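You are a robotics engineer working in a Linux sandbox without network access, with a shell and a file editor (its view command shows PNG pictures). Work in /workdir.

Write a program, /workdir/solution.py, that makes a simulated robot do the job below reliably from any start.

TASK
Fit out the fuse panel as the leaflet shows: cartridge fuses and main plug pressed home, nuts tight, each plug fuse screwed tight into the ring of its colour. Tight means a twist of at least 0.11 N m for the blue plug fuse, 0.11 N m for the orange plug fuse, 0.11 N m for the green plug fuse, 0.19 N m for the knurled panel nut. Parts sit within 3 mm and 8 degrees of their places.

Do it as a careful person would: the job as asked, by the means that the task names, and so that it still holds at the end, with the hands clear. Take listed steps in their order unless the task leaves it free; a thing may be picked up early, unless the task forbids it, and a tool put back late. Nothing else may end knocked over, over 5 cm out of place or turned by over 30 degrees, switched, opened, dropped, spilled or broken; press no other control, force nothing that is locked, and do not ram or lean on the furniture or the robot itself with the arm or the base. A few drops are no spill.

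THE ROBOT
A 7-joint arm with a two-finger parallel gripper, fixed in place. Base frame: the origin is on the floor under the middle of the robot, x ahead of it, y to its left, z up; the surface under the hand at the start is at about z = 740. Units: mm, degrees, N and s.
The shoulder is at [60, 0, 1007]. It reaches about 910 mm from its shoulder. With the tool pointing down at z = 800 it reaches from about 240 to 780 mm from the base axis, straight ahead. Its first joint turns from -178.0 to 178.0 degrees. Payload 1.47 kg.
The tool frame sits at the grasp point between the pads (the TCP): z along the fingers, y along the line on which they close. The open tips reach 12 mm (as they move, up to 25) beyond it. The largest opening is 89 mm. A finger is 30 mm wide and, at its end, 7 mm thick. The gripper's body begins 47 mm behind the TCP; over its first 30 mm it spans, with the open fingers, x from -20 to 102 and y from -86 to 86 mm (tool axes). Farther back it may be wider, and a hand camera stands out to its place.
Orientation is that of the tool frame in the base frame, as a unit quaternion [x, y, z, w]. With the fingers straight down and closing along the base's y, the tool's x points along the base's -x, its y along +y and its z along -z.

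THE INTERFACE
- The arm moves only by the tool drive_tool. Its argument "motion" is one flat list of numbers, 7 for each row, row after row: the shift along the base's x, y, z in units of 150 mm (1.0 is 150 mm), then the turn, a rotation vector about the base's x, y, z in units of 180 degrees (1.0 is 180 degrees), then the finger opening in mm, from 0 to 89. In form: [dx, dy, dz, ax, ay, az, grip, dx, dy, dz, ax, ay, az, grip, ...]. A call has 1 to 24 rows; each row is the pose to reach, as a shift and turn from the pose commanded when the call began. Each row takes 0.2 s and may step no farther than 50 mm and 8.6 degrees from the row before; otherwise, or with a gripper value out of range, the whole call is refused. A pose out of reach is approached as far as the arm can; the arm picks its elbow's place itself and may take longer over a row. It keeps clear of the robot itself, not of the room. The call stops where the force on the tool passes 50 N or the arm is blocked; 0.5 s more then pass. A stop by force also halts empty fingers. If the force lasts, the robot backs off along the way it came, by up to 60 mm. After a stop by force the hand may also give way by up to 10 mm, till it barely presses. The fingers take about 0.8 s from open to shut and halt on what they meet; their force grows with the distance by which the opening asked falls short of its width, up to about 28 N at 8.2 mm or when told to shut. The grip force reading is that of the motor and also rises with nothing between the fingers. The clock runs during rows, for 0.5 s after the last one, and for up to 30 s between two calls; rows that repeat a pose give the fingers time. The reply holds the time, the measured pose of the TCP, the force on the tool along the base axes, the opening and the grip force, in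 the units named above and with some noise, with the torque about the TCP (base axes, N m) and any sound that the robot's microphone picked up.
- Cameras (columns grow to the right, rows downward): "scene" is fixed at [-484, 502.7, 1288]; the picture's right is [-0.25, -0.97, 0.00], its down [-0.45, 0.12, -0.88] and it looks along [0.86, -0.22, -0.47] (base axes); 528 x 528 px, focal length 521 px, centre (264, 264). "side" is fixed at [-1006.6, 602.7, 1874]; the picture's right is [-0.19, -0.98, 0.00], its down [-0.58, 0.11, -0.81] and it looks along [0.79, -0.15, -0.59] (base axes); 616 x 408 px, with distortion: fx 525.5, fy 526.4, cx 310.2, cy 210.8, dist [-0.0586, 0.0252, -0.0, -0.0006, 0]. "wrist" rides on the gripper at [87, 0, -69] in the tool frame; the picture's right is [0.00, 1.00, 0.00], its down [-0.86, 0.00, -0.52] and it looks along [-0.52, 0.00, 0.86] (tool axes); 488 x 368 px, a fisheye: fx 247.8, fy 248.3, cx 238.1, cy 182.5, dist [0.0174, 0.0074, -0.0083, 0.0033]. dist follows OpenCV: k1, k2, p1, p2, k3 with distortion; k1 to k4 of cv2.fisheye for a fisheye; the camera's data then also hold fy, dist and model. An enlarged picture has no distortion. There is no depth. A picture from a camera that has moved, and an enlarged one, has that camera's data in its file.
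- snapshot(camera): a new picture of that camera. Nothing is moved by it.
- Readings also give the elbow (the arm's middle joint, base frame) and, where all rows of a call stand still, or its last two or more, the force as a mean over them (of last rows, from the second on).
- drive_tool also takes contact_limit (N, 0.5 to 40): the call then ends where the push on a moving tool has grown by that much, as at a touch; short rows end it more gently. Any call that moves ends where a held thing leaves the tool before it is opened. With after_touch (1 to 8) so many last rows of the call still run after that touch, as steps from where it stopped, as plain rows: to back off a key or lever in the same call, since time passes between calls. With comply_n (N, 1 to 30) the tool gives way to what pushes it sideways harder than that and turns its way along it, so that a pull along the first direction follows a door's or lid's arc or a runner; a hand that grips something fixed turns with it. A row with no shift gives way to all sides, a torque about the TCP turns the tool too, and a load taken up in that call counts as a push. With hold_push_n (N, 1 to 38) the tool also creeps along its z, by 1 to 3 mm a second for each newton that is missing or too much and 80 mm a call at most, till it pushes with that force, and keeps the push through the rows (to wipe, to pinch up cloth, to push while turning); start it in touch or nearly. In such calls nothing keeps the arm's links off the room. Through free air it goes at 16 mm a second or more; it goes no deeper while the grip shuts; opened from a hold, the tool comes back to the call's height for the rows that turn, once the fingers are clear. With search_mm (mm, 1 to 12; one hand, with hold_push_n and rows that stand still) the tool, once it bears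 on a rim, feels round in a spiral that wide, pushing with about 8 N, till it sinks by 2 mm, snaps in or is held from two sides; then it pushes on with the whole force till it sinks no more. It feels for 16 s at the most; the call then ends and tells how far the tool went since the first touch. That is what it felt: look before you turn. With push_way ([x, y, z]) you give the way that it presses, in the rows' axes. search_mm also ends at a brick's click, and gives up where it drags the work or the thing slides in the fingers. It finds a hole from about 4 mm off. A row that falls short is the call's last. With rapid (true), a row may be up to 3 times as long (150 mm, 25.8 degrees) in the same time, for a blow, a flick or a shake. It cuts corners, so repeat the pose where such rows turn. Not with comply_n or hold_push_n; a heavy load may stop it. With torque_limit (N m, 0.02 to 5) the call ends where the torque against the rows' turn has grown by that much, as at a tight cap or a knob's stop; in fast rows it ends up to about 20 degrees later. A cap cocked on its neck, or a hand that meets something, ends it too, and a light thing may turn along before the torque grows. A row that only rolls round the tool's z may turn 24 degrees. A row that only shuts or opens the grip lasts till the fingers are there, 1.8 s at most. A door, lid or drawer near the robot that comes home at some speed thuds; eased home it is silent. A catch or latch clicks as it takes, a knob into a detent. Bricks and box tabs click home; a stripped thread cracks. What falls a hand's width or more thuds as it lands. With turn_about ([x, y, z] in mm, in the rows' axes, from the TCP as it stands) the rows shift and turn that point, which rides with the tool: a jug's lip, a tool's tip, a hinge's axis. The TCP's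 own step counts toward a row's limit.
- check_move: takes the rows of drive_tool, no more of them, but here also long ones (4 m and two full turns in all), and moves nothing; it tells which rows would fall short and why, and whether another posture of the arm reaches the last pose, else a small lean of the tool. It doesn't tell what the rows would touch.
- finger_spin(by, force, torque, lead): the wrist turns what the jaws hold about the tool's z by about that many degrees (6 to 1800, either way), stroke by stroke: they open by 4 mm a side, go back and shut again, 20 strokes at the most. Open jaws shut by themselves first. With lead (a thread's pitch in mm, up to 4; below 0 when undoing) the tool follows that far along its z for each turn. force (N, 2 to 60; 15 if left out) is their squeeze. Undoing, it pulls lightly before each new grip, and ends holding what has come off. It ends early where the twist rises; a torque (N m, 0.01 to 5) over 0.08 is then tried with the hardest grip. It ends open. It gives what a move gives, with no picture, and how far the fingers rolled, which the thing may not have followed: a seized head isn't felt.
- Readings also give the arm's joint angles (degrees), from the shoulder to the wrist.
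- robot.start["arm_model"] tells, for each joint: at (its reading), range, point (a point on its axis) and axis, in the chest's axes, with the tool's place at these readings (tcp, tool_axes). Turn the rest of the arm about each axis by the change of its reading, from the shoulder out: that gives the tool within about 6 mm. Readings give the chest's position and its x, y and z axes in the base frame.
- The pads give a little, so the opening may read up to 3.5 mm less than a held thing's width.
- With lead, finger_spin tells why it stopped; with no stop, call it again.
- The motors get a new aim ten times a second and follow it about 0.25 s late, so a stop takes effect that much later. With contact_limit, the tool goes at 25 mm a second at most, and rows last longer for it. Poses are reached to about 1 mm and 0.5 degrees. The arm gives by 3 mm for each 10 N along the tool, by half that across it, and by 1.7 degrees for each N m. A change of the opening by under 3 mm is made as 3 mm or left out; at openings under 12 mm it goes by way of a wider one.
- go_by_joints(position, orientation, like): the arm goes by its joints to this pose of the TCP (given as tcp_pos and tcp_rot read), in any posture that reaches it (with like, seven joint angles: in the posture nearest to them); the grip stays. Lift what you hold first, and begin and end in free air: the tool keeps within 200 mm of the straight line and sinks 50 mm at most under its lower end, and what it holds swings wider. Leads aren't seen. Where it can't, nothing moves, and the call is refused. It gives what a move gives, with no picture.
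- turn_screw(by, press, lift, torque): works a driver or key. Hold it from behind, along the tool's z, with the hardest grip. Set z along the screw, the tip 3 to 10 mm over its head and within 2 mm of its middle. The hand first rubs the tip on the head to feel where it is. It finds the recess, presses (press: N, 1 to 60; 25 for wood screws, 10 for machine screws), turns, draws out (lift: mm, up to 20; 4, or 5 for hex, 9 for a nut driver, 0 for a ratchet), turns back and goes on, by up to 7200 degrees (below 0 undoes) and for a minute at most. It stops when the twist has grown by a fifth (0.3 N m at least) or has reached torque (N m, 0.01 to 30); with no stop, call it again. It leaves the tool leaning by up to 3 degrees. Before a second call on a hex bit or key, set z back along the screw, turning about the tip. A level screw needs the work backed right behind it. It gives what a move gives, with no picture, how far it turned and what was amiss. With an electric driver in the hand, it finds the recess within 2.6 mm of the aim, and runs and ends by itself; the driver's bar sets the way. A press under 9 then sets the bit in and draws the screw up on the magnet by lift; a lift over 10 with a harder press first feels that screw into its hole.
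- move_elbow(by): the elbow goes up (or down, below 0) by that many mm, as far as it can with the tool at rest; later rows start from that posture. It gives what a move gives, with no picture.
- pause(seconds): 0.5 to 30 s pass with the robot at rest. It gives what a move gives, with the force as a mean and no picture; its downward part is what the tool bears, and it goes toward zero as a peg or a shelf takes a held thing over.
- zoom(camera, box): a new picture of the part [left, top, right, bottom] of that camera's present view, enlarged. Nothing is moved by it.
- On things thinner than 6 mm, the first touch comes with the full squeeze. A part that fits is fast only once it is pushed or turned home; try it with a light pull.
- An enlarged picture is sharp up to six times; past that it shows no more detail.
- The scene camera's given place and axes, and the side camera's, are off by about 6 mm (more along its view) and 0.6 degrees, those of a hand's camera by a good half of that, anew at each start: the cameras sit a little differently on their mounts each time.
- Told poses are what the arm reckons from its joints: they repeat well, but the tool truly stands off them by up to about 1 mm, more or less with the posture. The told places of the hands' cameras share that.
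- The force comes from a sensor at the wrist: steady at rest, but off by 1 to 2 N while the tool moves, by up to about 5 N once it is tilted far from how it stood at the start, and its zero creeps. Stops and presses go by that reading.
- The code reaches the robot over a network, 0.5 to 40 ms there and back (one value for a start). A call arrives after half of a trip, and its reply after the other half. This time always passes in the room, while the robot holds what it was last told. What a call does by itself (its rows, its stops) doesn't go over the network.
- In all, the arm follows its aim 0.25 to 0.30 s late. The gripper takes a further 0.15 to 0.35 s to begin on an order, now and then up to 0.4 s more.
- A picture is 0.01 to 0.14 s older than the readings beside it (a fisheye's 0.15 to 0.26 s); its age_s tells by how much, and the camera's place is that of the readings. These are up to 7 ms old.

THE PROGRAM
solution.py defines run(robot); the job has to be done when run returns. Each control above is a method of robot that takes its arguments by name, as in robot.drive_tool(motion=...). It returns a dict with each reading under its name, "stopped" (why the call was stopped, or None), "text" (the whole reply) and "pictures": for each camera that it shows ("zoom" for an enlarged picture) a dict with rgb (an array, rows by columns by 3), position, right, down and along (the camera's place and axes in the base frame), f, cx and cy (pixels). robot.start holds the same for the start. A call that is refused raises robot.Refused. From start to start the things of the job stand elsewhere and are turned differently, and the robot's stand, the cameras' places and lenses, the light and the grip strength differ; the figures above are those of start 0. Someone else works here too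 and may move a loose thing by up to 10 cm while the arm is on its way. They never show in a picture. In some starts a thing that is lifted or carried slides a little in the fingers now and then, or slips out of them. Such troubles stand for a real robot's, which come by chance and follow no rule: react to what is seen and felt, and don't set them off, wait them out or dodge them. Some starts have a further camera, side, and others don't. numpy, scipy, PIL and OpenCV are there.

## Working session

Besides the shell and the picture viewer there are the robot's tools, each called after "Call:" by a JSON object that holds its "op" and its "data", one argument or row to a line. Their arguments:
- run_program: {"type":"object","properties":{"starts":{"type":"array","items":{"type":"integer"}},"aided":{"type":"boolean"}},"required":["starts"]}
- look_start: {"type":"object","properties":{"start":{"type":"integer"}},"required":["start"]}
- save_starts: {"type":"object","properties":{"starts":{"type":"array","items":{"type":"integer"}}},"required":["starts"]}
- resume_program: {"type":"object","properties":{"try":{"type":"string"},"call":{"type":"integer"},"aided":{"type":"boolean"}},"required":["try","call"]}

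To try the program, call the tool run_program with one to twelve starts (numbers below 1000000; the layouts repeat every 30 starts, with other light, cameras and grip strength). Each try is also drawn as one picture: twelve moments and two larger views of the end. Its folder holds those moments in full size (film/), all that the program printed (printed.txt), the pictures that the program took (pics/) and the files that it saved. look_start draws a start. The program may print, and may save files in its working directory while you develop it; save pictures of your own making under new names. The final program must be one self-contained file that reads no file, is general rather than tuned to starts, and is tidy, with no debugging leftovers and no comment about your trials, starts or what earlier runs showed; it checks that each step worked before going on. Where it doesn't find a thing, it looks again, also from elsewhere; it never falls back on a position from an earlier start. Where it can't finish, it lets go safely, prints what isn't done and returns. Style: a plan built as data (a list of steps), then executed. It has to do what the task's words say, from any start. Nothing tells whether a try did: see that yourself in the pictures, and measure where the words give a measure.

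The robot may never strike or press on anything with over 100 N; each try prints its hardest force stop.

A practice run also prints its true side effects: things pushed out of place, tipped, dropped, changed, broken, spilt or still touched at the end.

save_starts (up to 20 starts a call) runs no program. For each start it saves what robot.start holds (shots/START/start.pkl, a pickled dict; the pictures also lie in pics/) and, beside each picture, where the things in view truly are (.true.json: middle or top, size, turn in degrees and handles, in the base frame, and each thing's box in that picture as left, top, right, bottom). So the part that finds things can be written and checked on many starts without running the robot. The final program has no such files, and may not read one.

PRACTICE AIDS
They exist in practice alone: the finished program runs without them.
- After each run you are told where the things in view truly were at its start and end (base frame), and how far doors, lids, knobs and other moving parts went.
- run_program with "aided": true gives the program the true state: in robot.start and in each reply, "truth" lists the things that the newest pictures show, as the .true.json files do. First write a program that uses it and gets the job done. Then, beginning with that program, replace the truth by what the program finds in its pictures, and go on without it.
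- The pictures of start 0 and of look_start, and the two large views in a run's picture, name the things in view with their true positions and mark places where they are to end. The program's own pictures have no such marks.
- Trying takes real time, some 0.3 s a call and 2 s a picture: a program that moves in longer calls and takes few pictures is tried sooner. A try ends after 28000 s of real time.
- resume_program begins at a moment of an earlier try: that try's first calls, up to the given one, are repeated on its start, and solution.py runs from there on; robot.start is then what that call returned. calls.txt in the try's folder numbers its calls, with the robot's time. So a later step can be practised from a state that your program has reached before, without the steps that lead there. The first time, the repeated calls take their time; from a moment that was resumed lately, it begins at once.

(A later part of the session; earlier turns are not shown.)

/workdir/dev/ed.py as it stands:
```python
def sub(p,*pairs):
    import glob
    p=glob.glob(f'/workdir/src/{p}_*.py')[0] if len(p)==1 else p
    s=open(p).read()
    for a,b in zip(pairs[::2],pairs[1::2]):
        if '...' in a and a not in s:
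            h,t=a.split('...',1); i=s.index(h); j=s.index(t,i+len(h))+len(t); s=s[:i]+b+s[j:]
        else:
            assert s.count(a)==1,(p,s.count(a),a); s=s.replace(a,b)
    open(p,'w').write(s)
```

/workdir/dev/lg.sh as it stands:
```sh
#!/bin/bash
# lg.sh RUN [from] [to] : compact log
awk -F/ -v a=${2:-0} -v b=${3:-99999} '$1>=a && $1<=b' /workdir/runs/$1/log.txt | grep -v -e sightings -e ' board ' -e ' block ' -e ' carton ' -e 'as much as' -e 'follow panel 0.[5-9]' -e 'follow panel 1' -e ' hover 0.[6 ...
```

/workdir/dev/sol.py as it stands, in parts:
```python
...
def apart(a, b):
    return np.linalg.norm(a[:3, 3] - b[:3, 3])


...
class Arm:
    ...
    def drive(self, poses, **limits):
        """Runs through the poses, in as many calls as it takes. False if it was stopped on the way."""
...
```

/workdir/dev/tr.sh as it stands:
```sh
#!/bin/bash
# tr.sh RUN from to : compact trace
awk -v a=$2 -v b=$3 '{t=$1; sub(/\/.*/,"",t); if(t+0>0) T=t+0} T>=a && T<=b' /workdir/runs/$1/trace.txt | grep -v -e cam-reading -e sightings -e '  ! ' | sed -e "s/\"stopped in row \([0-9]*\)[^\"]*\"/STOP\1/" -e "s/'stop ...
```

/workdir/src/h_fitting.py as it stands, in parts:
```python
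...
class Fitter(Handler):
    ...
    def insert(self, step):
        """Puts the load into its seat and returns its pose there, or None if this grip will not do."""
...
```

```bash
cd /workdir; cat src/h_fitting.py
```

```text
# ---------------------------------------------------------------- fitting parts to the panel

@dataclass(frozen=True)
class Press:
    force: float


@dataclass(frozen=True)
class Screw:
    pitch: float
    torque: float
    lift: float  # how far the open fingers must rise to swing clear of the part's neighbours


@dataclass(frozen=True, eq=False)
class Step:
    title: str
    kind: Optional[Kind]  # None for the plug fuse of the ring's colour
    seat: np.ndarray  # the part's final pose in the panel's frame
    fasten: Union[Press, Screw, None] = None


class Fitter(Handler):
    """Carries out the steps of a plan."""

    ATTEMPTS = 7
    STROKE_END = 168.0  # the last joint's angle at the end of a stroke
    HOME = 2.5  # how far above its seat a fitted part may be measured

    def insert(self, step):
        """Puts the load into its seat and returns its pose there, or None if this grip will not do."""
        arm, bench, kind, load = self.arm, self.bench, step.kind, self.load
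        for _ in range(3):
            seat = bench.panel @ step.seat
            tools, cost = self.seat_costs(kind, [inverse(load.held)], [load.width], seat, bench.terrain())
            if not np.isfinite(cost.min()):
                return None
            self.travel(within_reach(shift(z=kind.entry + 24) @ tools[cheapest(cost)]), rest=2)
            view = self.check_load()
            pose, panel = arm.pose @ load.held, bench.panel
            if kind is not PANEL_COVER:
                view = self.camera.snapshot()
                view.cover.append(carry(pose, kind.points))
                panel = bench.follow_panel([view])
                if panel is None:
                    raise Trouble('the panel has moved')
            goal = kind.nearest(pose, panel @ step.seat) @ inverse(load.held)
            keep('insert', [view], bench, step.title, pose, arm.pose)  #DEV
            if np.linalg.norm(turn_between(tools[cheapest(cost)], goal)) < 5 and self.feel_in(step, goal):
                return arm.pose @ load.held
        raise Trouble(f'the {kind.name} did not go in')

    def thread_takes(self):
        """Starts the load on its thread and tries it with a light pull."""
        arm = self.arm
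        self.turn(arm.pose @ self.load.held, 60, 12, torque_limit=0.1)
        before = arm.pose
        arm.reach(shift(z=3) @ before, 1.5)
        taken = (arm.pose - before)[2, 3] < 1.5 and arm.force[2] < -2.5
        log('  pulled', (arm.pose - before)[2, 3], arm.force)  #DEV
        arm.drive(line(arm.aim, before, 8))
        return taken

    def feel_in(self, step, goal):
        """Lowers the load at the goal. If it lands on the rim, tries round the lowest landing so far."""
        arm, kind = self.arm, step.kind
        grid = spin(z=bearing(goal[:3, 0])) @ np.diag([0.9, 1.0, 1, 1])
        untried = list(carry(grid, [(along, across, 0) for along in range(-6, 7) for across in range(-3, 4)]))
        lowest = np.array([0, 0, np.inf])
        for _ in range(9):
            untried.sort(key=lambda offset: np.hypot(*(offset - lowest)[:2]))
            trial = shift(*untried.pop(0)) @ goal
            over = shift(z=kind.entry + 2.5) @ trial
            for stop in (within_reach(shift(z=6.5) @ over), shift(z=3) @ over, over):
                if not arm.reach(stop, 8):
                    raise Trouble(f'the {kind.name} did not get over its seat')
            unloaded = arm.force
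            start = arm.pose  #DEV
            arm.reach(shift(z=-4) @ trial, 1.3, contact_limit=3.5)
            if not arm.holding:
                raise Trouble(f'the {kind.name} has slipped out')
            log('  felt', (trial - goal)[:2, 3], 'height', arm.pose[2, 3] - goal[2, 3], 'side', (start[:3, 3] - goal[:3, 3])[:2], (arm.pose[:3, 3] - goal[:3, 3])[:2], arm.force)  #DEV
            landing = ((arm.bear(kind.push, unloaded) if kind.push else arm.pose) - goal)[:3, 3]
            doubtful = (abs(landing[2] - kind.inside) < 1.5 and isinstance(step.fasten, Screw)
                        and posture(arm.pose)[2] < 7 and arm.joints[6] < 100)
            if self.thread_takes() if doubtful else landing[2] < kind.inside:
                return True
            if landing[2] < lowest[2] - 0.4:
                lowest = landing
            arm.reach(shift(z=4) @ arm.pose, 4)
        arm.reach(shift(z=14) @ arm.pose, 7)
        return False

    def bring(self, step, pose=None):
        """Fetches a part, takes a better hold of it if need be, and puts it into its seat."""
        for _ in range(4):
            pose = self.locate(step.kind) if pose is None else pose
            self.pick(step.kind, pose, self.bench.panel @ step.seat)
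            pose = self.insert(step)
            if pose is not None:
                return pose
            self.set_down()
        raise Trouble(f'no grip takes the {step.kind.name} to its seat')

    def upright_tool(self, step, roll):
        """The plain grip, from straight above, on a seated part: the one nearest to this roll."""
        grip = min(step.kind.grips, key=lambda grip: grip.cost)
        tools = self.bench.panel @ step.seat @ np.array(step.kind.twins) @ grip.tool
        _, rolls, lean, _ = posture(tools)
        return tools[np.argmin(np.abs(rolls - roll) + 1000 * ((lean > 3) | (np.abs(rolls) > self.STROKE_END)))], grip.width

    def press(self, step):
        """Presses a part home with the shut fingertips, which also tell how deep it sits."""
        arm = self.arm
        tool, _ = self.upright_tool(step, arm.stance[5])
        crown = carry(self.bench.panel @ step.seat, step.kind.points)[:, 2].max()
        tool[2, 3] = crown + tip_reach(0)
        self.travel(within_reach(shift(z=26) @ tool), rest=0)
        arm.fingers(0)
        arm.reach(shift(z=14) @ tool, 6, contact_limit=4)
        unloaded, snaps = arm.force, arm.snaps
        arm.reach(shift(z=-4) @ tool, 1.5, contact_limit=4)
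        for force in (step.fasten.force, step.fasten.force + 10):
            height = arm.bear(force, unloaded)[2, 3] - tool[2, 3]
            log('  pressed', force, 'height', height, 'snaps', arm.snaps - snaps)  #DEV
            if arm.snaps > snaps:
                break
        self.withdraw()
        if not -3.5 < height < (3.5 if arm.snaps > snaps else 2.2):
            raise Trouble(f'the {step.kind.name} is not pressed home')

    def turn(self, axis, degrees, stride, pitch=0.0, **limits):
        """Turns the gripped part clockwise about the upright through `axis`; returns how far the hand went."""
        arm, before, joint = self.arm, self.arm.pose, self.arm.joints[6]
        start = frame(before[:3, 3], arm.aim[:3, :3])
        if posture(start)[2] < 1.2:
            axis = frame(axis[:3, 3], (start @ DOWN)[:3, :3])
        else:
            stride = min(stride, 8)
        count = max(1, int(np.ceil(degrees / stride)))
        arm.drive([axis @ shift(z=-pitch * turn / 360) @ spin(z=-turn) @ inverse(axis) @ start
                   for turn in np.arange(1, count + 1) * degrees / count], **limits)
        rolled = arm.joints[6] - joint
        return rolled + wrap(-turn_between(before, arm.pose)[2] - rolled)

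    def turn_back(self, point, width, lift):
        """Opens the fingers and brings them square over the point again, with the wrist turned back."""
        arm = self.arm
        arm.fingers(width + self.RELEASE)
        clear = frame(point + lift * UP, plumb(arm.pose)[:3, :3])
        rows = [clear @ spin(z=-15 * row) for row in range(2 * int((arm.joints[6] + self.STROKE_END + 2) // 30) + 1)]
        if arm.drive(line(arm.aim, clear, 11) + rows):
            arm.reach(shift(z=-lift) @ rows[-1], 3, contact_limit=4)
        if np.linalg.norm(arm.pose[:3, 3] - point) > 2.8:
            raise Trouble('the fingers met something')

    def tighten(self, axis, torque, zero):
        """Turns on in small steps while the part resists. True once it has borne more than the torque."""
        twists = []
        while len(twists) < 6 or (len(twists) < 34 and max(twists) > 0.08):
            self.turn(axis, 3, 3)
            twists.append(self.arm.twist - zero)
            log('    twist', twists[-1], self.arm.joints[6], self.arm.force, self.arm.pose[2, 3])  #DEV
            if sum(twists[-3:]) / 3 > torque + 0.06 or twists[-1] > torque + 0.17:
                return True
        # Where the pads slip over the corners of the head before that, the peaks tell.
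        return np.mean(sorted(twists)[-3:]) > torque + 0.03

    def screw(self, step, pose):
        """Turns a part down its thread, stroke by stroke, until it is tight."""
        arm, kind, thread = self.arm, step.kind, step.fasten
        axis = self.bench.panel @ step.seat
        tool, width = self.upright_tool(step, -self.STROKE_END)
        left = pose[2, 3] - axis[2, 3]
        if self.load and posture(arm.pose)[2] < 7 and apart(arm.pose, shift(z=left) @ tool) < 3:
            self.load = None
        else:
            if self.load:
                self.let_go()
            arm.fingers(width + self.RELEASE)
            self.travel(within_reach(shift(z=left + 35) @ tool), rest=0)
            self.close_on(shift(z=left) @ tool, width)
        for _ in range(20):
            room, free = self.STROKE_END - arm.joints[6], (left - 1.5) / thread.pitch * 360
            degrees, stride = (min(room, free), 16) if free > 20 else (room, 7)
            went = self.turn(axis, degrees, stride, thread.pitch, torque_limit=0.1)
            left -= went * thread.pitch / 360
            log('  stroke', went, 'left', left, 'z', arm.pose[2, 3], 'off', (arm.pose - axis)[:2, 3], arm.force, 'twist', arm.twist, arm.width, arm.reply['grasp_force'], arm.reply['stopped'])  #DEV
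            snug = bool(arm.reply['stopped']) or arm.twist > 0.14
            if left < -3.5 or not (snug or went > degrees - 20):
                break
            if snug or degrees > room - 30:
                self.turn_back(tool[:3, 3] + max(left, -1) * UP, width, thread.lift)
                zero = arm.mean_twist() if snug else 0
                self.shut_on(width)
                if snug and self.tighten(axis, thread.torque, zero):
                    self.let_go()
                    return
        raise Trouble(f'the {kind.name} does not get tight')

    def inspect(self, step):
        """The pose of the part on or near the step's seat, or None. It is measured against the panel."""
        bench, kind = self.bench, step.kind
        seat = bench.panel @ step.seat
        if kind is PANEL_COVER:
            pose, views = self.examine_cover(seat)
            if pose is None or pose[2, 3] > seat[2, 3] + 5:
                return pose
            panel = bench.follow_panel(views, PANEL_CASE[:1] + moved(COVER_PLATE[:1], step.seat, True) + PANEL_TOPS)
        else:
            shown = [(look, points) for look, points in kind.shape
                     if seat[2, 3] < BENCH + RIM or carry(seat, points)[:, 2].max() > BENCH + COVER_TOP + 3]
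            first = self.look_at(seat[:3, 3] + 8 * UP, kind.radius + 18)
            views = [first, self.look_at(seat[:3, 3] + 8 * UP, kind.radius + 18, first)]
            wide = self.camera.snapshot()
            wide.cover.append(carry(shift(z=3) @ seat, kind.points))
            panel = bench.follow_panel([wide])
            pose, quality = measure(kind, shown, [bench.panel @ step.seat], views, 9, (3, 3, 4, 6, 6, 6))
            log('inspect', quality, report(self, kind, pose))  #DEV
            if quality < 0.3:
                return None
        return kind.tidy(pose if panel is None else bench.panel @ inverse(panel) @ pose)

    def sits(self, step, pose, highest):
        if pose is None:
            return False
        aside, above, askew = step.kind.miss(pose, self.bench.panel @ step.seat)
        log('  sits', aside, above, askew)  #DEV
        return aside < 2.5 and -3 < above < highest and askew < (2 if step.kind is PANEL_COVER else 7)

    def ring_colour(self, step):
        """The colour of the ring round a socket."""
        middle = self.bench.panel @ shift(*step.seat[:2, 3], COVER_TOP)
        ring = carry(middle, lathe((23.7, 0)))
        views = []
        for _ in range(2):
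            views.append(self.look_at(middle[:3, 3], 45, *views))
            shares = {colour: sample(views[-1].look(colour), views[-1].project(ring)).mean() for colour in COLOURS}
            second, best = sorted(shares, key=shares.get)[-2:]
            log('ring', shares)  #DEV
            if shares[best] > shares[second] + 0.25:
                return best
        raise Trouble('the colour of the ring is not clear')

    def attempt(self, step, again):
        bench, kind = self.bench, step.kind
        pose = self.inspect(step) if again else None
        if not self.sits(step, pose, kind.inside if step.fasten else self.HOME):
            pose = self.bring(step, pose)
        if isinstance(step.fasten, Screw):
            self.screw(step, pose)
        elif self.load:
            self.let_go()
        if isinstance(step.fasten, Press):
            self.press(step)
        bench.fitted[step.title] = (kind, step.seat)
        try:
            pose = self.inspect(step)
        finally:
            del bench.fitted[step.title]
        if not self.sits(step, pose, self.HOME):
            raise Trouble(f'the {kind.name} does not sit right')
        bench.forget(pose[:3, 3])
        bench.lost.clear()
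        bench.fitted[step.title] = (kind, inverse(bench.panel) @ pose)
        if kind is PANEL_COVER:
            bench.cover = None

    def carry_out(self, step):
        """Does one step; after a mishap it frees the hand, looks round again and tries anew."""
        for number in range(self.ATTEMPTS):
            try:
                log('=====', step.title, number)  #DEV
                if number:
                    self.free_hand()
                if self.bench is None:
                    self.begin()
                if number or not self.surveys:
                    self.survey()
                if step.kind is None:
                    step = replace(step, kind=PLUG_FUSES[self.ring_colour(step)])
                self.attempt(step, number > 0)
                return True
            except Trouble as trouble:
                print(f'{step.title}: {trouble}')
        return False

    def finish(self):
        """Lets go of anything held and takes the hand well clear of the work."""
        try:
            self.free_hand()
            if self.bench is not None:
                self.travel(self.hub())
        except Trouble as trouble:
            print(f'while clearing the hand: {trouble}')


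# ---------------------------------------------------------------- the job

PLAN = [
    *[Step(f'cartridge fuse {number}', CARTRIDGE_FUSE, shift(*at, 23) @ spin(y=90), Press(force=15))
      for number, at in enumerate(CLIPS, 1)],
    Step('cover', PANEL_COVER, shift(z=RIM)),
    *[Step(f'nut {number}', PANEL_NUT, shift(*at, 44.3), Screw(pitch=1.0, torque=0.19, lift=0))
      for number, at in enumerate(STUDS, 1)],
    *[Step(f'plug fuse {number}', None, shift(*at, 35), Screw(pitch=3.6, torque=0.11, lift=19))
      for number, at in enumerate(SOCKETS, 1)],
    Step('main plug', PLUG, shift(*MAIN_SOCKET, 45) @ spin(z=90), Press(force=22)),
]


def run(robot):
    fitter = Fitter(robot)
    remaining = list(PLAN)
    remaining = prepare(fitter, remaining)  #DEV
    while remaining and fitter.carry_out(remaining[0]):
        print(f'done: {remaining.pop(0).title}')
    fitter.finish()
    if remaining:
        print('not done: ' + ', '.join(step.title for step in remaining))
```

```bash
cd /workdir; cat src/e_motion.py; cat src/a_geometry.py
```

```text
# ---------------------------------------------------------------- the arm

SHOULDER = np.array([60.0, 0.0, 1007.0])
LONGEST_STRETCH, MOST_ROLL, MOST_LEAN = 648.0, 170.0, 52.0
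GIVE = np.array([0.22, 0.22, 0.55])  # mm for each newton


def outward(points):
    return unit((points - SHOULDER) * (1, 1, 0))


def posture(tools):
    """How far the wrist is from the shoulder, the last joint's angle, and the tool's lean: in all and sideways."""
    at, x, z = tools[..., :3, 3], tools[..., :3, 0], tools[..., :3, 2]
    ahead = outward(at)
    across = unit(ahead - z * np.sum(ahead * z, axis=-1, keepdims=True))
    stretch = np.linalg.norm(at - 247 * z - 76 * across - SHOULDER, axis=-1)
    roll = np.degrees(np.arctan2(np.sum(np.cross(across, x) * z, axis=-1), np.sum(across * x, axis=-1)))
    return stretch, roll, angle(z, -UP), np.abs(angle(z, np.cross(UP, ahead)) - 90)


def strain(tools):
    """How awkward these poses are for the arm; infinite if they are beyond it."""
    stretch, roll, lean, sideways = posture(tools)
    cost = (0.2 * lean + sideways * (0.15 + ramp(stretch, 560, 640)) + 15 * ramp(np.abs(roll), 140, MOST_ROLL)
            + 30 * ramp(stretch, 590, LONGEST_STRETCH) ** 2 + 30 * ramp(stretch, 330, 220))
    able = (stretch < LONGEST_STRETCH) & (stretch > 210) & (lean < MOST_LEAN) & (np.abs(roll) + sideways < MOST_ROLL)
    return np.where(able, cost, np.inf)


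def within_reach(tool):
    """The pose, drawn in toward the robot if the arm would be fully stretched."""
    while posture(tool)[0] > LONGEST_STRETCH - 4 and np.hypot(*(tool[:3, 3] - SHOULDER)[:2]) > 300:
        tool = shift(*-outward(tool[:3, 3])) @ tool
    return tool


def plumb(tool):
    """The same pose with the fingers straight down."""
    return turned(tool, swing(tool[:3, 2], -UP))


def stance(tool):
    """A pose as its place, its lean (a rotation vector) and its roll from the way the arm points."""
    lean = swing(-UP, tool[:3, 2])
    yaw = bearing(lean[:3, :3].T @ tool[:3, 0])
    return np.r_[tool[:3, 3], turn_between(np.eye(4), lean)[:2], wrap(bearing(outward(tool[:3, 3])) - yaw)]


def from_stance(values):
    at, lean, roll = values[:3], values[3:5], values[5]
    return shift(*at) @ spin(*lean) @ spin(z=bearing(outward(at)) - roll) @ DOWN


def glide(stances, stride=36.0):
    """Rows through these stances, with a short halt at each."""
    rows = []
    for start, end in zip(stances, stances[1:]):
        way = end - start
        swept = abs(wrap(bearing(outward(end[:3])) - bearing(outward(start[:3]))) - way[5])
        count = int(np.ceil(max(np.linalg.norm(way[:3]) / stride, np.hypot(swept, np.hypot(*way[3:5])) / 7.2)))
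        if count:
            rows += [from_stance(start + way * min(1, row / count)) for row in range(1, count + 2)]
    return rows or [from_stance(stances[-1])]


def line(start, end, stride):
    """Rows straight from one pose to another."""
    way, turn = end[:3, 3] - start[:3, 3], turn_between(start, end)
    count = max(1, int(np.ceil(max(np.linalg.norm(way) / stride, np.linalg.norm(turn) / 7))))
    return [shift(*way * row / count) @ turned(start, spin(*turn * row / count)) for row in range(1, count + 1)]


class Arm:
    """Drives the tool, and keeps the pose last asked for (aim) beside the one last read (pose)."""

    def __init__(self, robot):
        self.robot, self.opening, self.snaps = robot, min(89.0, robot.start['width']), 0
        self.note(robot.start)
        self.aim = self.pose

    def note(self, reply):
        self.reply = reply
        self.pose = frame(reply['tcp_pos'], Rotation.from_quat(reply['tcp_rot']).as_matrix())
        self.force, self.twist = np.array(reply['contact_force']), reply['moment'][2]
        self.width, self.joints = reply['width'], reply['joint angles']
        self.snaps += 'snap' in reply['text'].partition('heard:')[2].partition('\n')[0]

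    @property
    def holding(self):
        return self.opening == 0 and self.width > 4

    @property
    def stance(self):
        """The stance of the aim, with the roll on the side where the last joint is."""
        values = stance(self.aim)
        values[5] = self.joints[6] + wrap(values[5] - self.joints[6])
        return values

    def call(self, control, **arguments):
        try:
            return getattr(self.robot, control)(**arguments)
        except self.robot.Refused as refusal:
            raise Trouble(f'{control} was refused: {refusal}') from refusal

    def drive(self, poses, **limits):
        """Runs through the poses, in as many calls as it takes. False if it was stopped on the way."""
        poses = list(poses)
        while poses:
            rows, swept, last = [], 0.0, self.aim
            while poses and len(rows) < 24 and swept < 155:
                swept += np.linalg.norm(turn_between(last, poses[0]))
                last = poses.pop(0)
                rows.append([*(last[:3, 3] - self.aim[:3, 3]) / 150, *turn_between(self.aim, last) / 180, self.opening])
            self.note(self.call('drive_tool', motion=[float(value) for row in rows for value in row], **limits))
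            trace(self, rows, last, limits)  #DEV
            if self.reply['stopped'] or 'out of reach' in self.reply['text']:
                self.aim = self.pose
                return False
            self.aim = last
        return True

    def rest(self, rows=2):
        self.drive([self.aim] * rows)

    def fingers(self, opening):
        opening = float(np.clip(opening, 0, 89))
        if opening != self.opening:
            self.opening = opening
            self.rest(1)

    def reach(self, goal, stride=30.0, **limits):
        """Goes straight to a pose, making up for the little by which the arm now stands off its aim."""
        lag = np.clip(self.aim[:3, 3] - self.pose[:3, 3], -2, 2)
        aim = shift(*lag) @ turned(goal, spin(*np.clip(turn_between(self.pose, self.aim), -1, 1) * 0.5))
        return self.drive(line(self.aim, aim, stride), **limits)

    def bear(self, force, unloaded):
        """Pushes straight down, step by step, up to this force; then eases off where it is."""
        for _ in range(16):
            missing = (0, 0, force + 1) - (self.force - unloaded)
            if missing[2] < 1.5:
                break
            step = np.clip(-missing * GIVE, (-2, -2, -4.5), (2, 2, 0))
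            if not self.drive(line(self.aim, shift(*step) @ self.aim, 3)):
                break
        reached = self.pose
        self.drive(line(self.aim, reached, 8))
        return reached

    def mean_twist(self, readings=6):
        twists = []
        for _ in range(readings):
            self.rest(1)
            twists.append(self.twist)
        return np.mean(twists)

    @property
    def askew(self):
        """How far the first joint points past the wrist."""
        return abs(wrap(self.joints[0] - bearing(outward(carry(self.pose, (0, 0, -247))))))

    def raise_elbow(self):
        if self.askew > 25:
            self.note(self.call('move_elbow', by=300))
            self.aim = self.pose
            trace(self, [], self.aim, 'elbow')  #DEV

    def unwind(self):
        """Takes the plain posture, with the elbow over the line from shoulder to hand. For free air only."""
        like = [bearing(outward(self.aim[:3, 3])), 0, 0, 110, 0, 80, stance(self.aim)[5]]
        log('unwind', self.joints)  #DEV
        with suppress(Trouble):
            self.note(self.call('go_by_joints', position=self.aim[:3, 3].tolist(), like=[float(v) for v in like],
                                orientation=Rotation.from_matrix(self.aim[:3, :3]).as_quat().tolist()))
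            self.aim = self.pose
            trace(self, [], self.aim, 'unwind')  #DEV


class Camera:
    """The camera on the hand."""

    def __init__(self, arm):
        self.arm = arm
        picture = arm.reply['pictures']['wrist']
        self.eye, self.calibrated = Eye(picture), False
        self.first = self.view(picture)
        self.mount = inverse(arm.pose) @ self.first.told

    def view(self, picture):
        hand = [carry(self.arm.pose, solid) for solid in finger_solids(self.arm.width) + [PALM]]
        return View(picture, self.eye, hand)

    def snapshot(self):
        return self.view(self.arm.call('snapshot', camera='wrist')['pictures']['wrist'])

    def close_up(self, point, radius):
        """A picture of what lies within this radius of the point."""
        local = carry(inverse(self.arm.pose @ self.mount), point)
        half = max(30.0, self.first.focal[0] * radius / np.linalg.norm(local))
        if half > 170:
            return self.snapshot()
        size = np.array(self.first.size[::-1])
        middle = np.clip(self.first.project(carry(self.first.told, local), told=True), half, size - half)
        box = [int(round(edge)) for edge in (*middle - half, *middle + half)]
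        return self.view(self.arm.call('zoom', camera='wrist', box=box)['pictures']['zoom'])

    def aimed_at(self, point, tool, distance):
        """The tool's pose, turned as given, in which the camera looks at the point from this far."""
        camera = tool[:3, :3] @ self.mount[:3]
        return frame(point - distance * camera[:, 2] - camera[:, 3], tool[:3, :3])


class Terrain:
    """A map of how high things stand, to tell how much room the hand has."""

    STEP, CORNER, SIZE = 1.5, np.array([-720.0, -480.0]), (660, 860)

    def __init__(self, ground, solids, loose=()):
        self.to_map = np.diag([1 / self.STEP, 1 / self.STEP, 1, 1]) @ shift(*-self.CORNER) @ inverse(ground)
        self.bare = firm = self.heights(solids)
        crowded = np.maximum(firm, self.heights(loose))
        self.tight, self.wide, self.close, self.easy = (
            cv2.dilate(heights, cv2.getStructuringElement(cv2.MORPH_ELLIPSE, (size, size)))
            for heights, size in ((firm, 3), (firm, 15), (crowded, 3), (crowded, 9)))

    def heights(self, solids):
        heights = np.zeros(self.SIZE, np.float32)
        for solid in sorted((carry(self.to_map, solid) for solid in solids), key=lambda solid: solid[:, 2].max()):
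            outline = cv2.convexHull(np.round(solid[:, :2] * 16).astype(np.int32))
            cv2.fillConvexPoly(heights, outline, float(solid[:, 2].max()), shift=4)
        return heights

    def above(self, heights, poses, points):
        """For each pose, how far the lowest of these points, carried by it, is above the map."""
        maps = (self.to_map @ np.reshape(poses, (-1, 4, 4))).astype(np.float32)
        x, y, z = np.moveaxis(maps[:, :3, :3] @ points.T.astype(np.float32) + maps[:, :3, 3:], 1, 0)
        rows, columns = (np.clip(v + 0.5, 0, size - 1).astype(int) for v, size in zip((y, x), self.SIZE))
        return (z - heights[rows, columns]).min(axis=1)

    def rest_point(self, point, kind):
        """About where the middle of a loose part is, if it lies at this place."""
        floor = point[2] - self.above(self.tight, shift(*point), np.zeros((1, 3)))[0]
        return np.r_[point[:2], min(floor, BENCH + COVER_TOP) + kind.stature / 2]

    def room(self, tools, opening, under_pads):
        pads, rest = hand_cloud(round(opening))
        return np.minimum(self.above(under_pads, tools, pads), self.above(self.wide, tools, rest) - 5)

    def crowding(self, tools, width, gap):
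        """The cost of holding something this wide at these poses, and of coming and going with the gap open."""
        if not len(tools):
            return np.zeros(0)
        firm = self.tight if gap > 5 else self.bare
        room = np.min([self.room(tools, width, firm),
                       *[self.room(tools @ shift(z=-back), width + gap, firm) for back in (0, 12, 30, 55)]], 0)
        hand = np.vstack(hand_cloud(round(width + gap)))
        brushes = [self.above(heights, tools, hand) < 0.8 for heights in (self.easy, self.close)]
        return np.where(room > 0.8, 12 * ramp(room, 3.5, 0.8) + np.dot((15, 45), brushes), np.inf)


BARE_FLOOR = Terrain(np.eye(4), [])
"""Fit out the fuse panel: cartridge fuses, cover, nuts, plug fuses, main plug.

Lengths are in mm and angles in degrees. A pose is a 4 x 4 matrix in the base frame.
"""
import itertools
from contextlib import suppress
from dataclasses import dataclass, replace
from functools import cache, cached_property
from typing import Optional, Union

import cv2
import numpy as np
from scipy.ndimage import map_coordinates
from scipy.spatial.transform import Rotation
from scipy.stats import siegelslopes

BENCH = 740.0
UP = np.array([0.0, 0.0, 1.0])


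class Trouble(Exception):
    """An attempt did not work out."""


# ---------------------------------------------------------------- geometry

def frame(at=(0, 0, 0), axes=None):
    pose = np.eye(4)
    pose[:3, 3] = at
    if axes is not None:
        pose[:3, :3] = axes
    return pose


def shift(x=0.0, y=0.0, z=0.0):
    return frame((x, y, z))


def spin(x=0.0, y=0.0, z=0.0):
    """The turn by this rotation vector."""
    return frame(axes=cv2.Rodrigues(np.radians([x, y, z]))[0])


def nudge(six):
    return shift(*six[:3]) @ spin(*six[3:])


def inverse(pose):
    return np.linalg.inv(pose)


def carry(pose, points):
    return np.asarray(points, float) @ pose[:3, :3].T + pose[:3, 3]


def turned(pose, turn):
    """The pose after a turn, given in base axes, about its own origin."""
    return frame(pose[:3, 3], turn[:3, :3] @ pose[:3, :3])


def turn_between(old, new):
    return Rotation.from_matrix(new[:3, :3] @ old[:3, :3].T).as_rotvec(degrees=True)


def unit(vector):
    return vector / np.maximum(np.linalg.norm(vector, axis=-1, keepdims=True), 1e-9)


def angle(a, b):
    return np.degrees(np.arccos(np.clip(np.sum(unit(a) * unit(b), axis=-1), -1, 1)))


def swing(a, b):
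    """The shortest turn that takes direction a to direction b."""
    return spin(*unit(np.cross(a, b)) * angle(a, b))


def bearing(vector):
    return np.degrees(np.arctan2(vector[1], vector[0]))


def wrap(degrees):
    return (degrees + 180) % 360 - 180


def apart(a, b):
    return np.linalg.norm(a[:3, 3] - b[:3, 3])


def ramp(value, low, high):
    return np.clip((value - low) / (high - low), 0, 1)


DOWN = spin(x=180)
```

```bash
cd /workdir; bash dev/tr.sh 027_start73 255 300 200; grep -n "" runs/027_start73/calls.txt | awk -F: '{print}' | grep -E " (28[0-9]|29[0-9])\.[0-9]" | cut -c1-260 | head -30
```

```text
 257.7 11 {t: 0.1} p [364.6 516.1 810.8] lag [1.39 0.84 0.43] F [-4.2 -4.8 0.9] Mz 0.01 w 23.2 q [59 35 1 94 -1 51 30] 
 259.9 8 {t: 0.1} p [366. 518. 810.7] lag [0.61 -0.7 0.18] F [-2.7 -0.4 -0.1] Mz 0.02 w 23.2 q [78 38 -23 93 18 53 142] 
260/325 stroke 293.88 left 5.60 z 810.70 off [-0.41 1.13] [-2.7 -0.4 -0.1] twist 0.02 23.20 28.00 None
 261.1 1 p [367.5 518.3 811.6] lag [-0.89 -1. -0.72] F [-0.1 0.3 -0.1] Mz 0.0 w 30.4 q [78 38 -23 93 18 53 142] 
 264.3 13 p [367.2 518.1 812.4] lag [-0.79 -1.23 -0.74] F [0.0 0.5 0.3] Mz -0.01 w 30.4 q [52 36 9 94 -8 51 -8] 
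 266.6 9 p [368. 517.8 812.3] lag [-1.59 -0.93 -0.64] F [0.2 0.0 -0.1] Mz 0.0 w 30.4 q [32 41 34 93 -26 54 -131] 
 267.4 1 {c: 4} p [365.8 517.2 812.] lag [-0.97 -1.25 -0.97] F [0.0 0.3 0.1] Mz 0.0 w 30.4 q [32 40 34 94 -26 54 -131] 
 268.5 1 p [366. 516.8 812.] lag [-1.17 -0.85 -0.97] F [0.4 -0.9 0.3] Mz -0.01 w 23.2 q [32 40 34 94 -26 54 -131] 
 271.1 10 {t: 0.1} p [365.5 516.7 811.5] lag [1.15 0.52 0.06] F [-3.1 -5.8 1.9] Mz 0.01 w 23.2 q [56 36 4 93 -4 52 12] 
 273.5 9 {t: 0.1} p [365.9 517. 811.1] lag [0.42 -0.45 0.07] F [-1.3 -1.5 0.0] Mz 0.0 w 23.2 q [78 38 -22 94 17 53 141] 
274/345 stroke 298.78 left 4.77 z 811.10 off [-0.51 0.13] [-1.3 -1.5 0.] twist 0.00 23.20 27.70 None
 275.0 1 p [367.4 517.7 812.] lag [-1.08 -1.15 -0.83] F [-0.1 0.3 -0.1] Mz 0.0 w 30.4 q [77 38 -22 93 17 53 141] 
 278.1 13 p [367.1 518.1 811.8] lag [-0.69 -1.23 -0.97] F [0.1 0.2 0.0] Mz -0.01 w 30.4 q [53 36 8 94 -7 51 -9] 
 280.5 9 p [367.4 517.9 811.1] lag [-0.99 -1.03 -0.27] F [-0.1 0.3 -0.1] Mz -0.01 w 30.4 q [31 41 35 94 -27 54 -132] 
 281.3 1 {c: 4} p [365.8 516.9 811.4] lag [-0.37 -1.05 -0.83] F [0.1 0.3 0.0] Mz 0.0 w 30.4 q [32 41 35 93 -27 55 -132] 
 282.4 1 p [365.9 516.8 811.5] lag [-0.47 -0.95 -0.93] F [0.0 -0.4 0.2] Mz 0.0 w 23.2 q [32 41 35 93 -27 55 -132] 
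 285.0 10 {t: 0.1} p [365.6 516.6 811.] lag [1.29 0.72 0.06] F [-3.5 -6.3 2.2] Mz 0.03 w 23.2 q [55 36 5 93 -4 52 12] 
 287.4 9 {t: 0.1} p [366.1 517. 810.1] lag [0.22 -0.59 0.57] F [-1.9 -1.7 0.1] Mz 0.01 w 23.2 q [77 38 -22 93 17 53 141] 
287/371 stroke 299.51 left 3.94 z 810.10 off [-0.31 0.13] [-1.9 -1.7 0.1] twist 0.01 23.20 28.10 None
 288.5 1 p [367.4 517.8 811.3] lag [-1.08 -1.39 -0.63] F [-0.1 0.3 0.2] Mz 0.0 w 30.4 q [77 38 -22 94 17 52 141] 
 291.7 13 p [366.8 519.2 810.3] lag [-0.39 -2.33 -0.3] F [0.0 0.0 0.0] Mz 0.0 w 30.4 q [52 36 9 94 -7 51 -9] 
 294.1 9 p [367. 518.3 810.3] lag [-0.59 -1.43 -0.3] F [0.1 0.3 0.0] Mz 0.0 w 30.4 q [32 41 34 93 -26 54 -133] 
 294.8 1 {c: 4} p [367.3 517.3 810.7] lag [-1.47 -1.85 -1.] F [-0.1 0.2 0.1] Mz 0.0 w 30.4 q [32 40 34 94 -26 54 -133] 
 296.2 1 p [367.1 517.4 809.7] lag [-1.27 -1.95 0.] F [0.5 0.8 0.3] Mz -0.01 w 23.2 q [32 41 34 93 -26 54 -132] 
296/381 >> nut 1: drive_tool was refused: row 1 steps farther than a row can; nothing moved
296/381 ===== nut 1 1
 297.2 2 p [367.1 517.4 809.7] lag [-1.27 -1.95 0.] F [0.6 0.6 0.3] Mz -0.01 w 23.2 q [32 41 34 93 -26 54 -132] 
 298.3 1 p [366.4 516.9 810.4] lag [-0.57 -1.45 -0.7] F [-0.1 0.4 0.1] Mz 0.0 w 30.4 q [32 40 34 94 -26 54 -132] 
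175:175 280.5 s drive_tool
176:176 281.3 s drive_tool
177:177 282.4 s drive_tool
178:178 285.0 s drive_tool
179:179 287.4 s drive_tool
180:180 288.5 s drive_tool
181:181 291.7 s drive_tool
182:182 294.1 s drive_tool
183:183 294.8 s drive_tool
184:184 296.2 s drive_tool
185:185 297.2 s drive_tool
186:186 298.3 s drive_tool
```

```bash
cd /workdir; cat > /tmp/e1.py <<'EOF'
import sys
sys.path.insert(0,'/workdir/dev')
from ed import sub
sub('h', """            stride = min(stride, 8)
        count""", """            stride = min(stride, 8)
        if apart(arm.aim, start) > 1.5:
            arm.drive([start])
        count""")
EOF
python3 /tmp/e1.py; grep -n "apart(arm.aim, start)" src/h_fitting.py; grep -n "=====" runs/027_start66/log.txt | tail -4; bash dev/lg.sh 027_start66 790 1100 170 | grep -v twist | tail -60
```

```text
142:        if apart(arm.aim, start) > 1.5:
152:742/1102 ===== plug fuse 3 0
172:829/1212 ===== plug fuse 4 0
192:914/1322 ===== main plug 0
240:1161/1676 ===== main plug 1
803 ! ['STOP
   tw 0.18 0.18 0.19
829 inspect 0.76 at [35.1 -31.9 34.7] tilt 0.6 err [0.4 1. 0.7] t0
829 sits 0.23 0.27 0.69
829 ===== plug fuse 4 0
832 ring {'blue': np.float32(1.0), 'orange': np.float32(0.0), 'green': np.float32(0.0)}
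834 examine blue plug fuse 0.99 at [228.5 -233. 18.7] tilt 0.3 err [1.1 1.1 1.6] t0
838 examine blue plug fuse 0.95 at [228.5 -233.4 18.3] tilt 0.3 err [0.8 0.8 1.2] t0
838 grip cost -12.26 onward -12.93 width 32.90 gap 16 pitch 0.00 posture [396.19 11.22 0.34 0.27]
858 in hand blue plug fuse 0.88 0.88 [0.12 0.13 0.55 -0.41 0.18 -0.] held [0.57 0.22 31.15] at [89.9 -31.4 77.] tilt 0.3 err [0.5 0.7 -0.1] t0
864 felt [0. 0.] height 4.91 side [-0.21 -0.04] [0.59 -0.54] [0.1 0.4 1.2]
888 ! ['STOP
   tw 0.18 0.19 0.20
914 inspect 0.73 at [90.2 -32. 34.7] tilt 0.6 err [-0. 0.9 0.6] t0
914 sits 0.35 0.15 0.83
914 ===== main plug 0
919 examine main plug 0.85 at [-212.2 111.8 20.9] tilt 124.8 err [-2.1 1.5 3.8] t125
925 examine main plug 0.86 at [-210.6 111.6 18.2] tilt 124.7 err [-1.1 0.3 1.1] t125
925 grip cost 444.59 onward 312.10 width 42.60 gap 16 pitch 130.00 posture [514.63 -34.28 24.09 18.22]
941 rest 125 54.53
945 in hand main plug 0.73 0.72 [0.2 0.05 0.95 0.21 1.19 0.51] held [-6.24 -0.02 22.11] at [-129.8 -128.8 45.1] tilt 124.1 err [-1.1 1.2 1.] t126
945 rest 125 45.64
950 set down at [-129.7 -128.8 18.] tilt 125.1 err [-0.9 1.1 -26.] t126
957 examine main plug 0.83 at [-130.1 -128.1 19.7] tilt 125.1 err [0.3 1.9 2.7] t125
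963 examine main plug 0.84 at [-130.1 -128.8 18.4] tilt 124.9 err [-0.3 1.3 1.4] t125
963 grip cost 261.84 onward 178.37 width 42.60 gap 16 pitch 80.00 posture [514.53 -142.78 44.88 19.56]
978 rest 38 38.32
982 in hand main plug 0.91 0.91 [-0.53 0.03 -0.46 -0.52 0.46 0.06] held [-9.92 0.03 18.48] at [-30.1 -128.9 46.8] tilt 38.8 err [-1.7 1.6 -0.3] t39
982 rest 125 50.77
990 set down at [-9.5 -149.2 19.6] tilt 124.9 err [-1.4 -27.3 -27.4] t39
997 examine main plug 0.94 at [-10.9 -149.4 19.3] tilt 125.7 err [-0.5 1.4 2.2] t125
1004 examine main plug 0.86 at [-10.2 -149.3 18.5] tilt 124.8 err [0.1 1.1 1.5] t125
1004 grip cost 244.42 onward 171.00 width 42.60 gap 16 pitch 80.00 posture [496.94 -128.98 44.81 28.26]
1020 rest 38 24.32
1024 in hand main plug 0.88 0.88 [-0.51 0.09 -0.3 0.27 0.01 0.14] held [-2.05 0.08 19.34] at [69.9 -129.7 47.3] tilt 38.0 err [-1.4 2.3 0.3] t38
1024 rest 38 21.88
1028 set down at [90.4 -128.9 18.] tilt 38.1 err [13.6 -11.6 -29.1] t38
1036 examine main plug 0.81 at [91. -128.7 19.4] tilt 37.1 err [-0.9 1.1 1.3] t37
1044 examine main plug 0.76 at [91.6 -128.6 18.2] tilt 37.3 err [-0.4 0.7 0.2] t37
1044 grip cost 50.84 onward 0.00 width 42.60 gap 16 pitch 0.00 posture [492.99 -116.32 37.25 31.54]
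1068 in hand main plug 0.32 0.28 [-0.49 0.06 0.73 -0.21 -6.46 -0.03] held [-0.86 0.06 18.98] at [-45.5 -0.5 81.8] tilt 6.7 err [7.3 -5.8 14.7] t0
1068 in hand main plug 0.42 0.28 [-0.68 -0.03 0.46 -0.69 -25.94 0.69] held [-1.12 -0.03 18.56] at [-45.7 -0.4 82.2] tilt 26.2 err [7.2 -5.6 15.1] t0
1076 in hand main plug 0.45 0.48 [1.59 -0.17 -1.64 0.12 -3.32 -0.5] held [0.44 -0.2 16.86] at [-45.5 0.2 84.5] tilt 3.1 err [-0.9 2.6 20.4] t26
1076 in hand main plug 0.53 0.48 [6.44 -3.14 3.19 0.25 31.74 -0.3] held [5.79 -3.17 22.26] at [-52.6 -2.9 82.] tilt 32.0 err [-8.1 5.5 17.9] t26
1081 felt [0. 0.] height 28.78 side [3.86 0.09] [3.86 0.39] [0.2 0.6 0.4]
1091 felt [4.03 0.19] height 28.78 side [6.16 1.39] [6.36 0.99] [0.3 0. 0.9]
```

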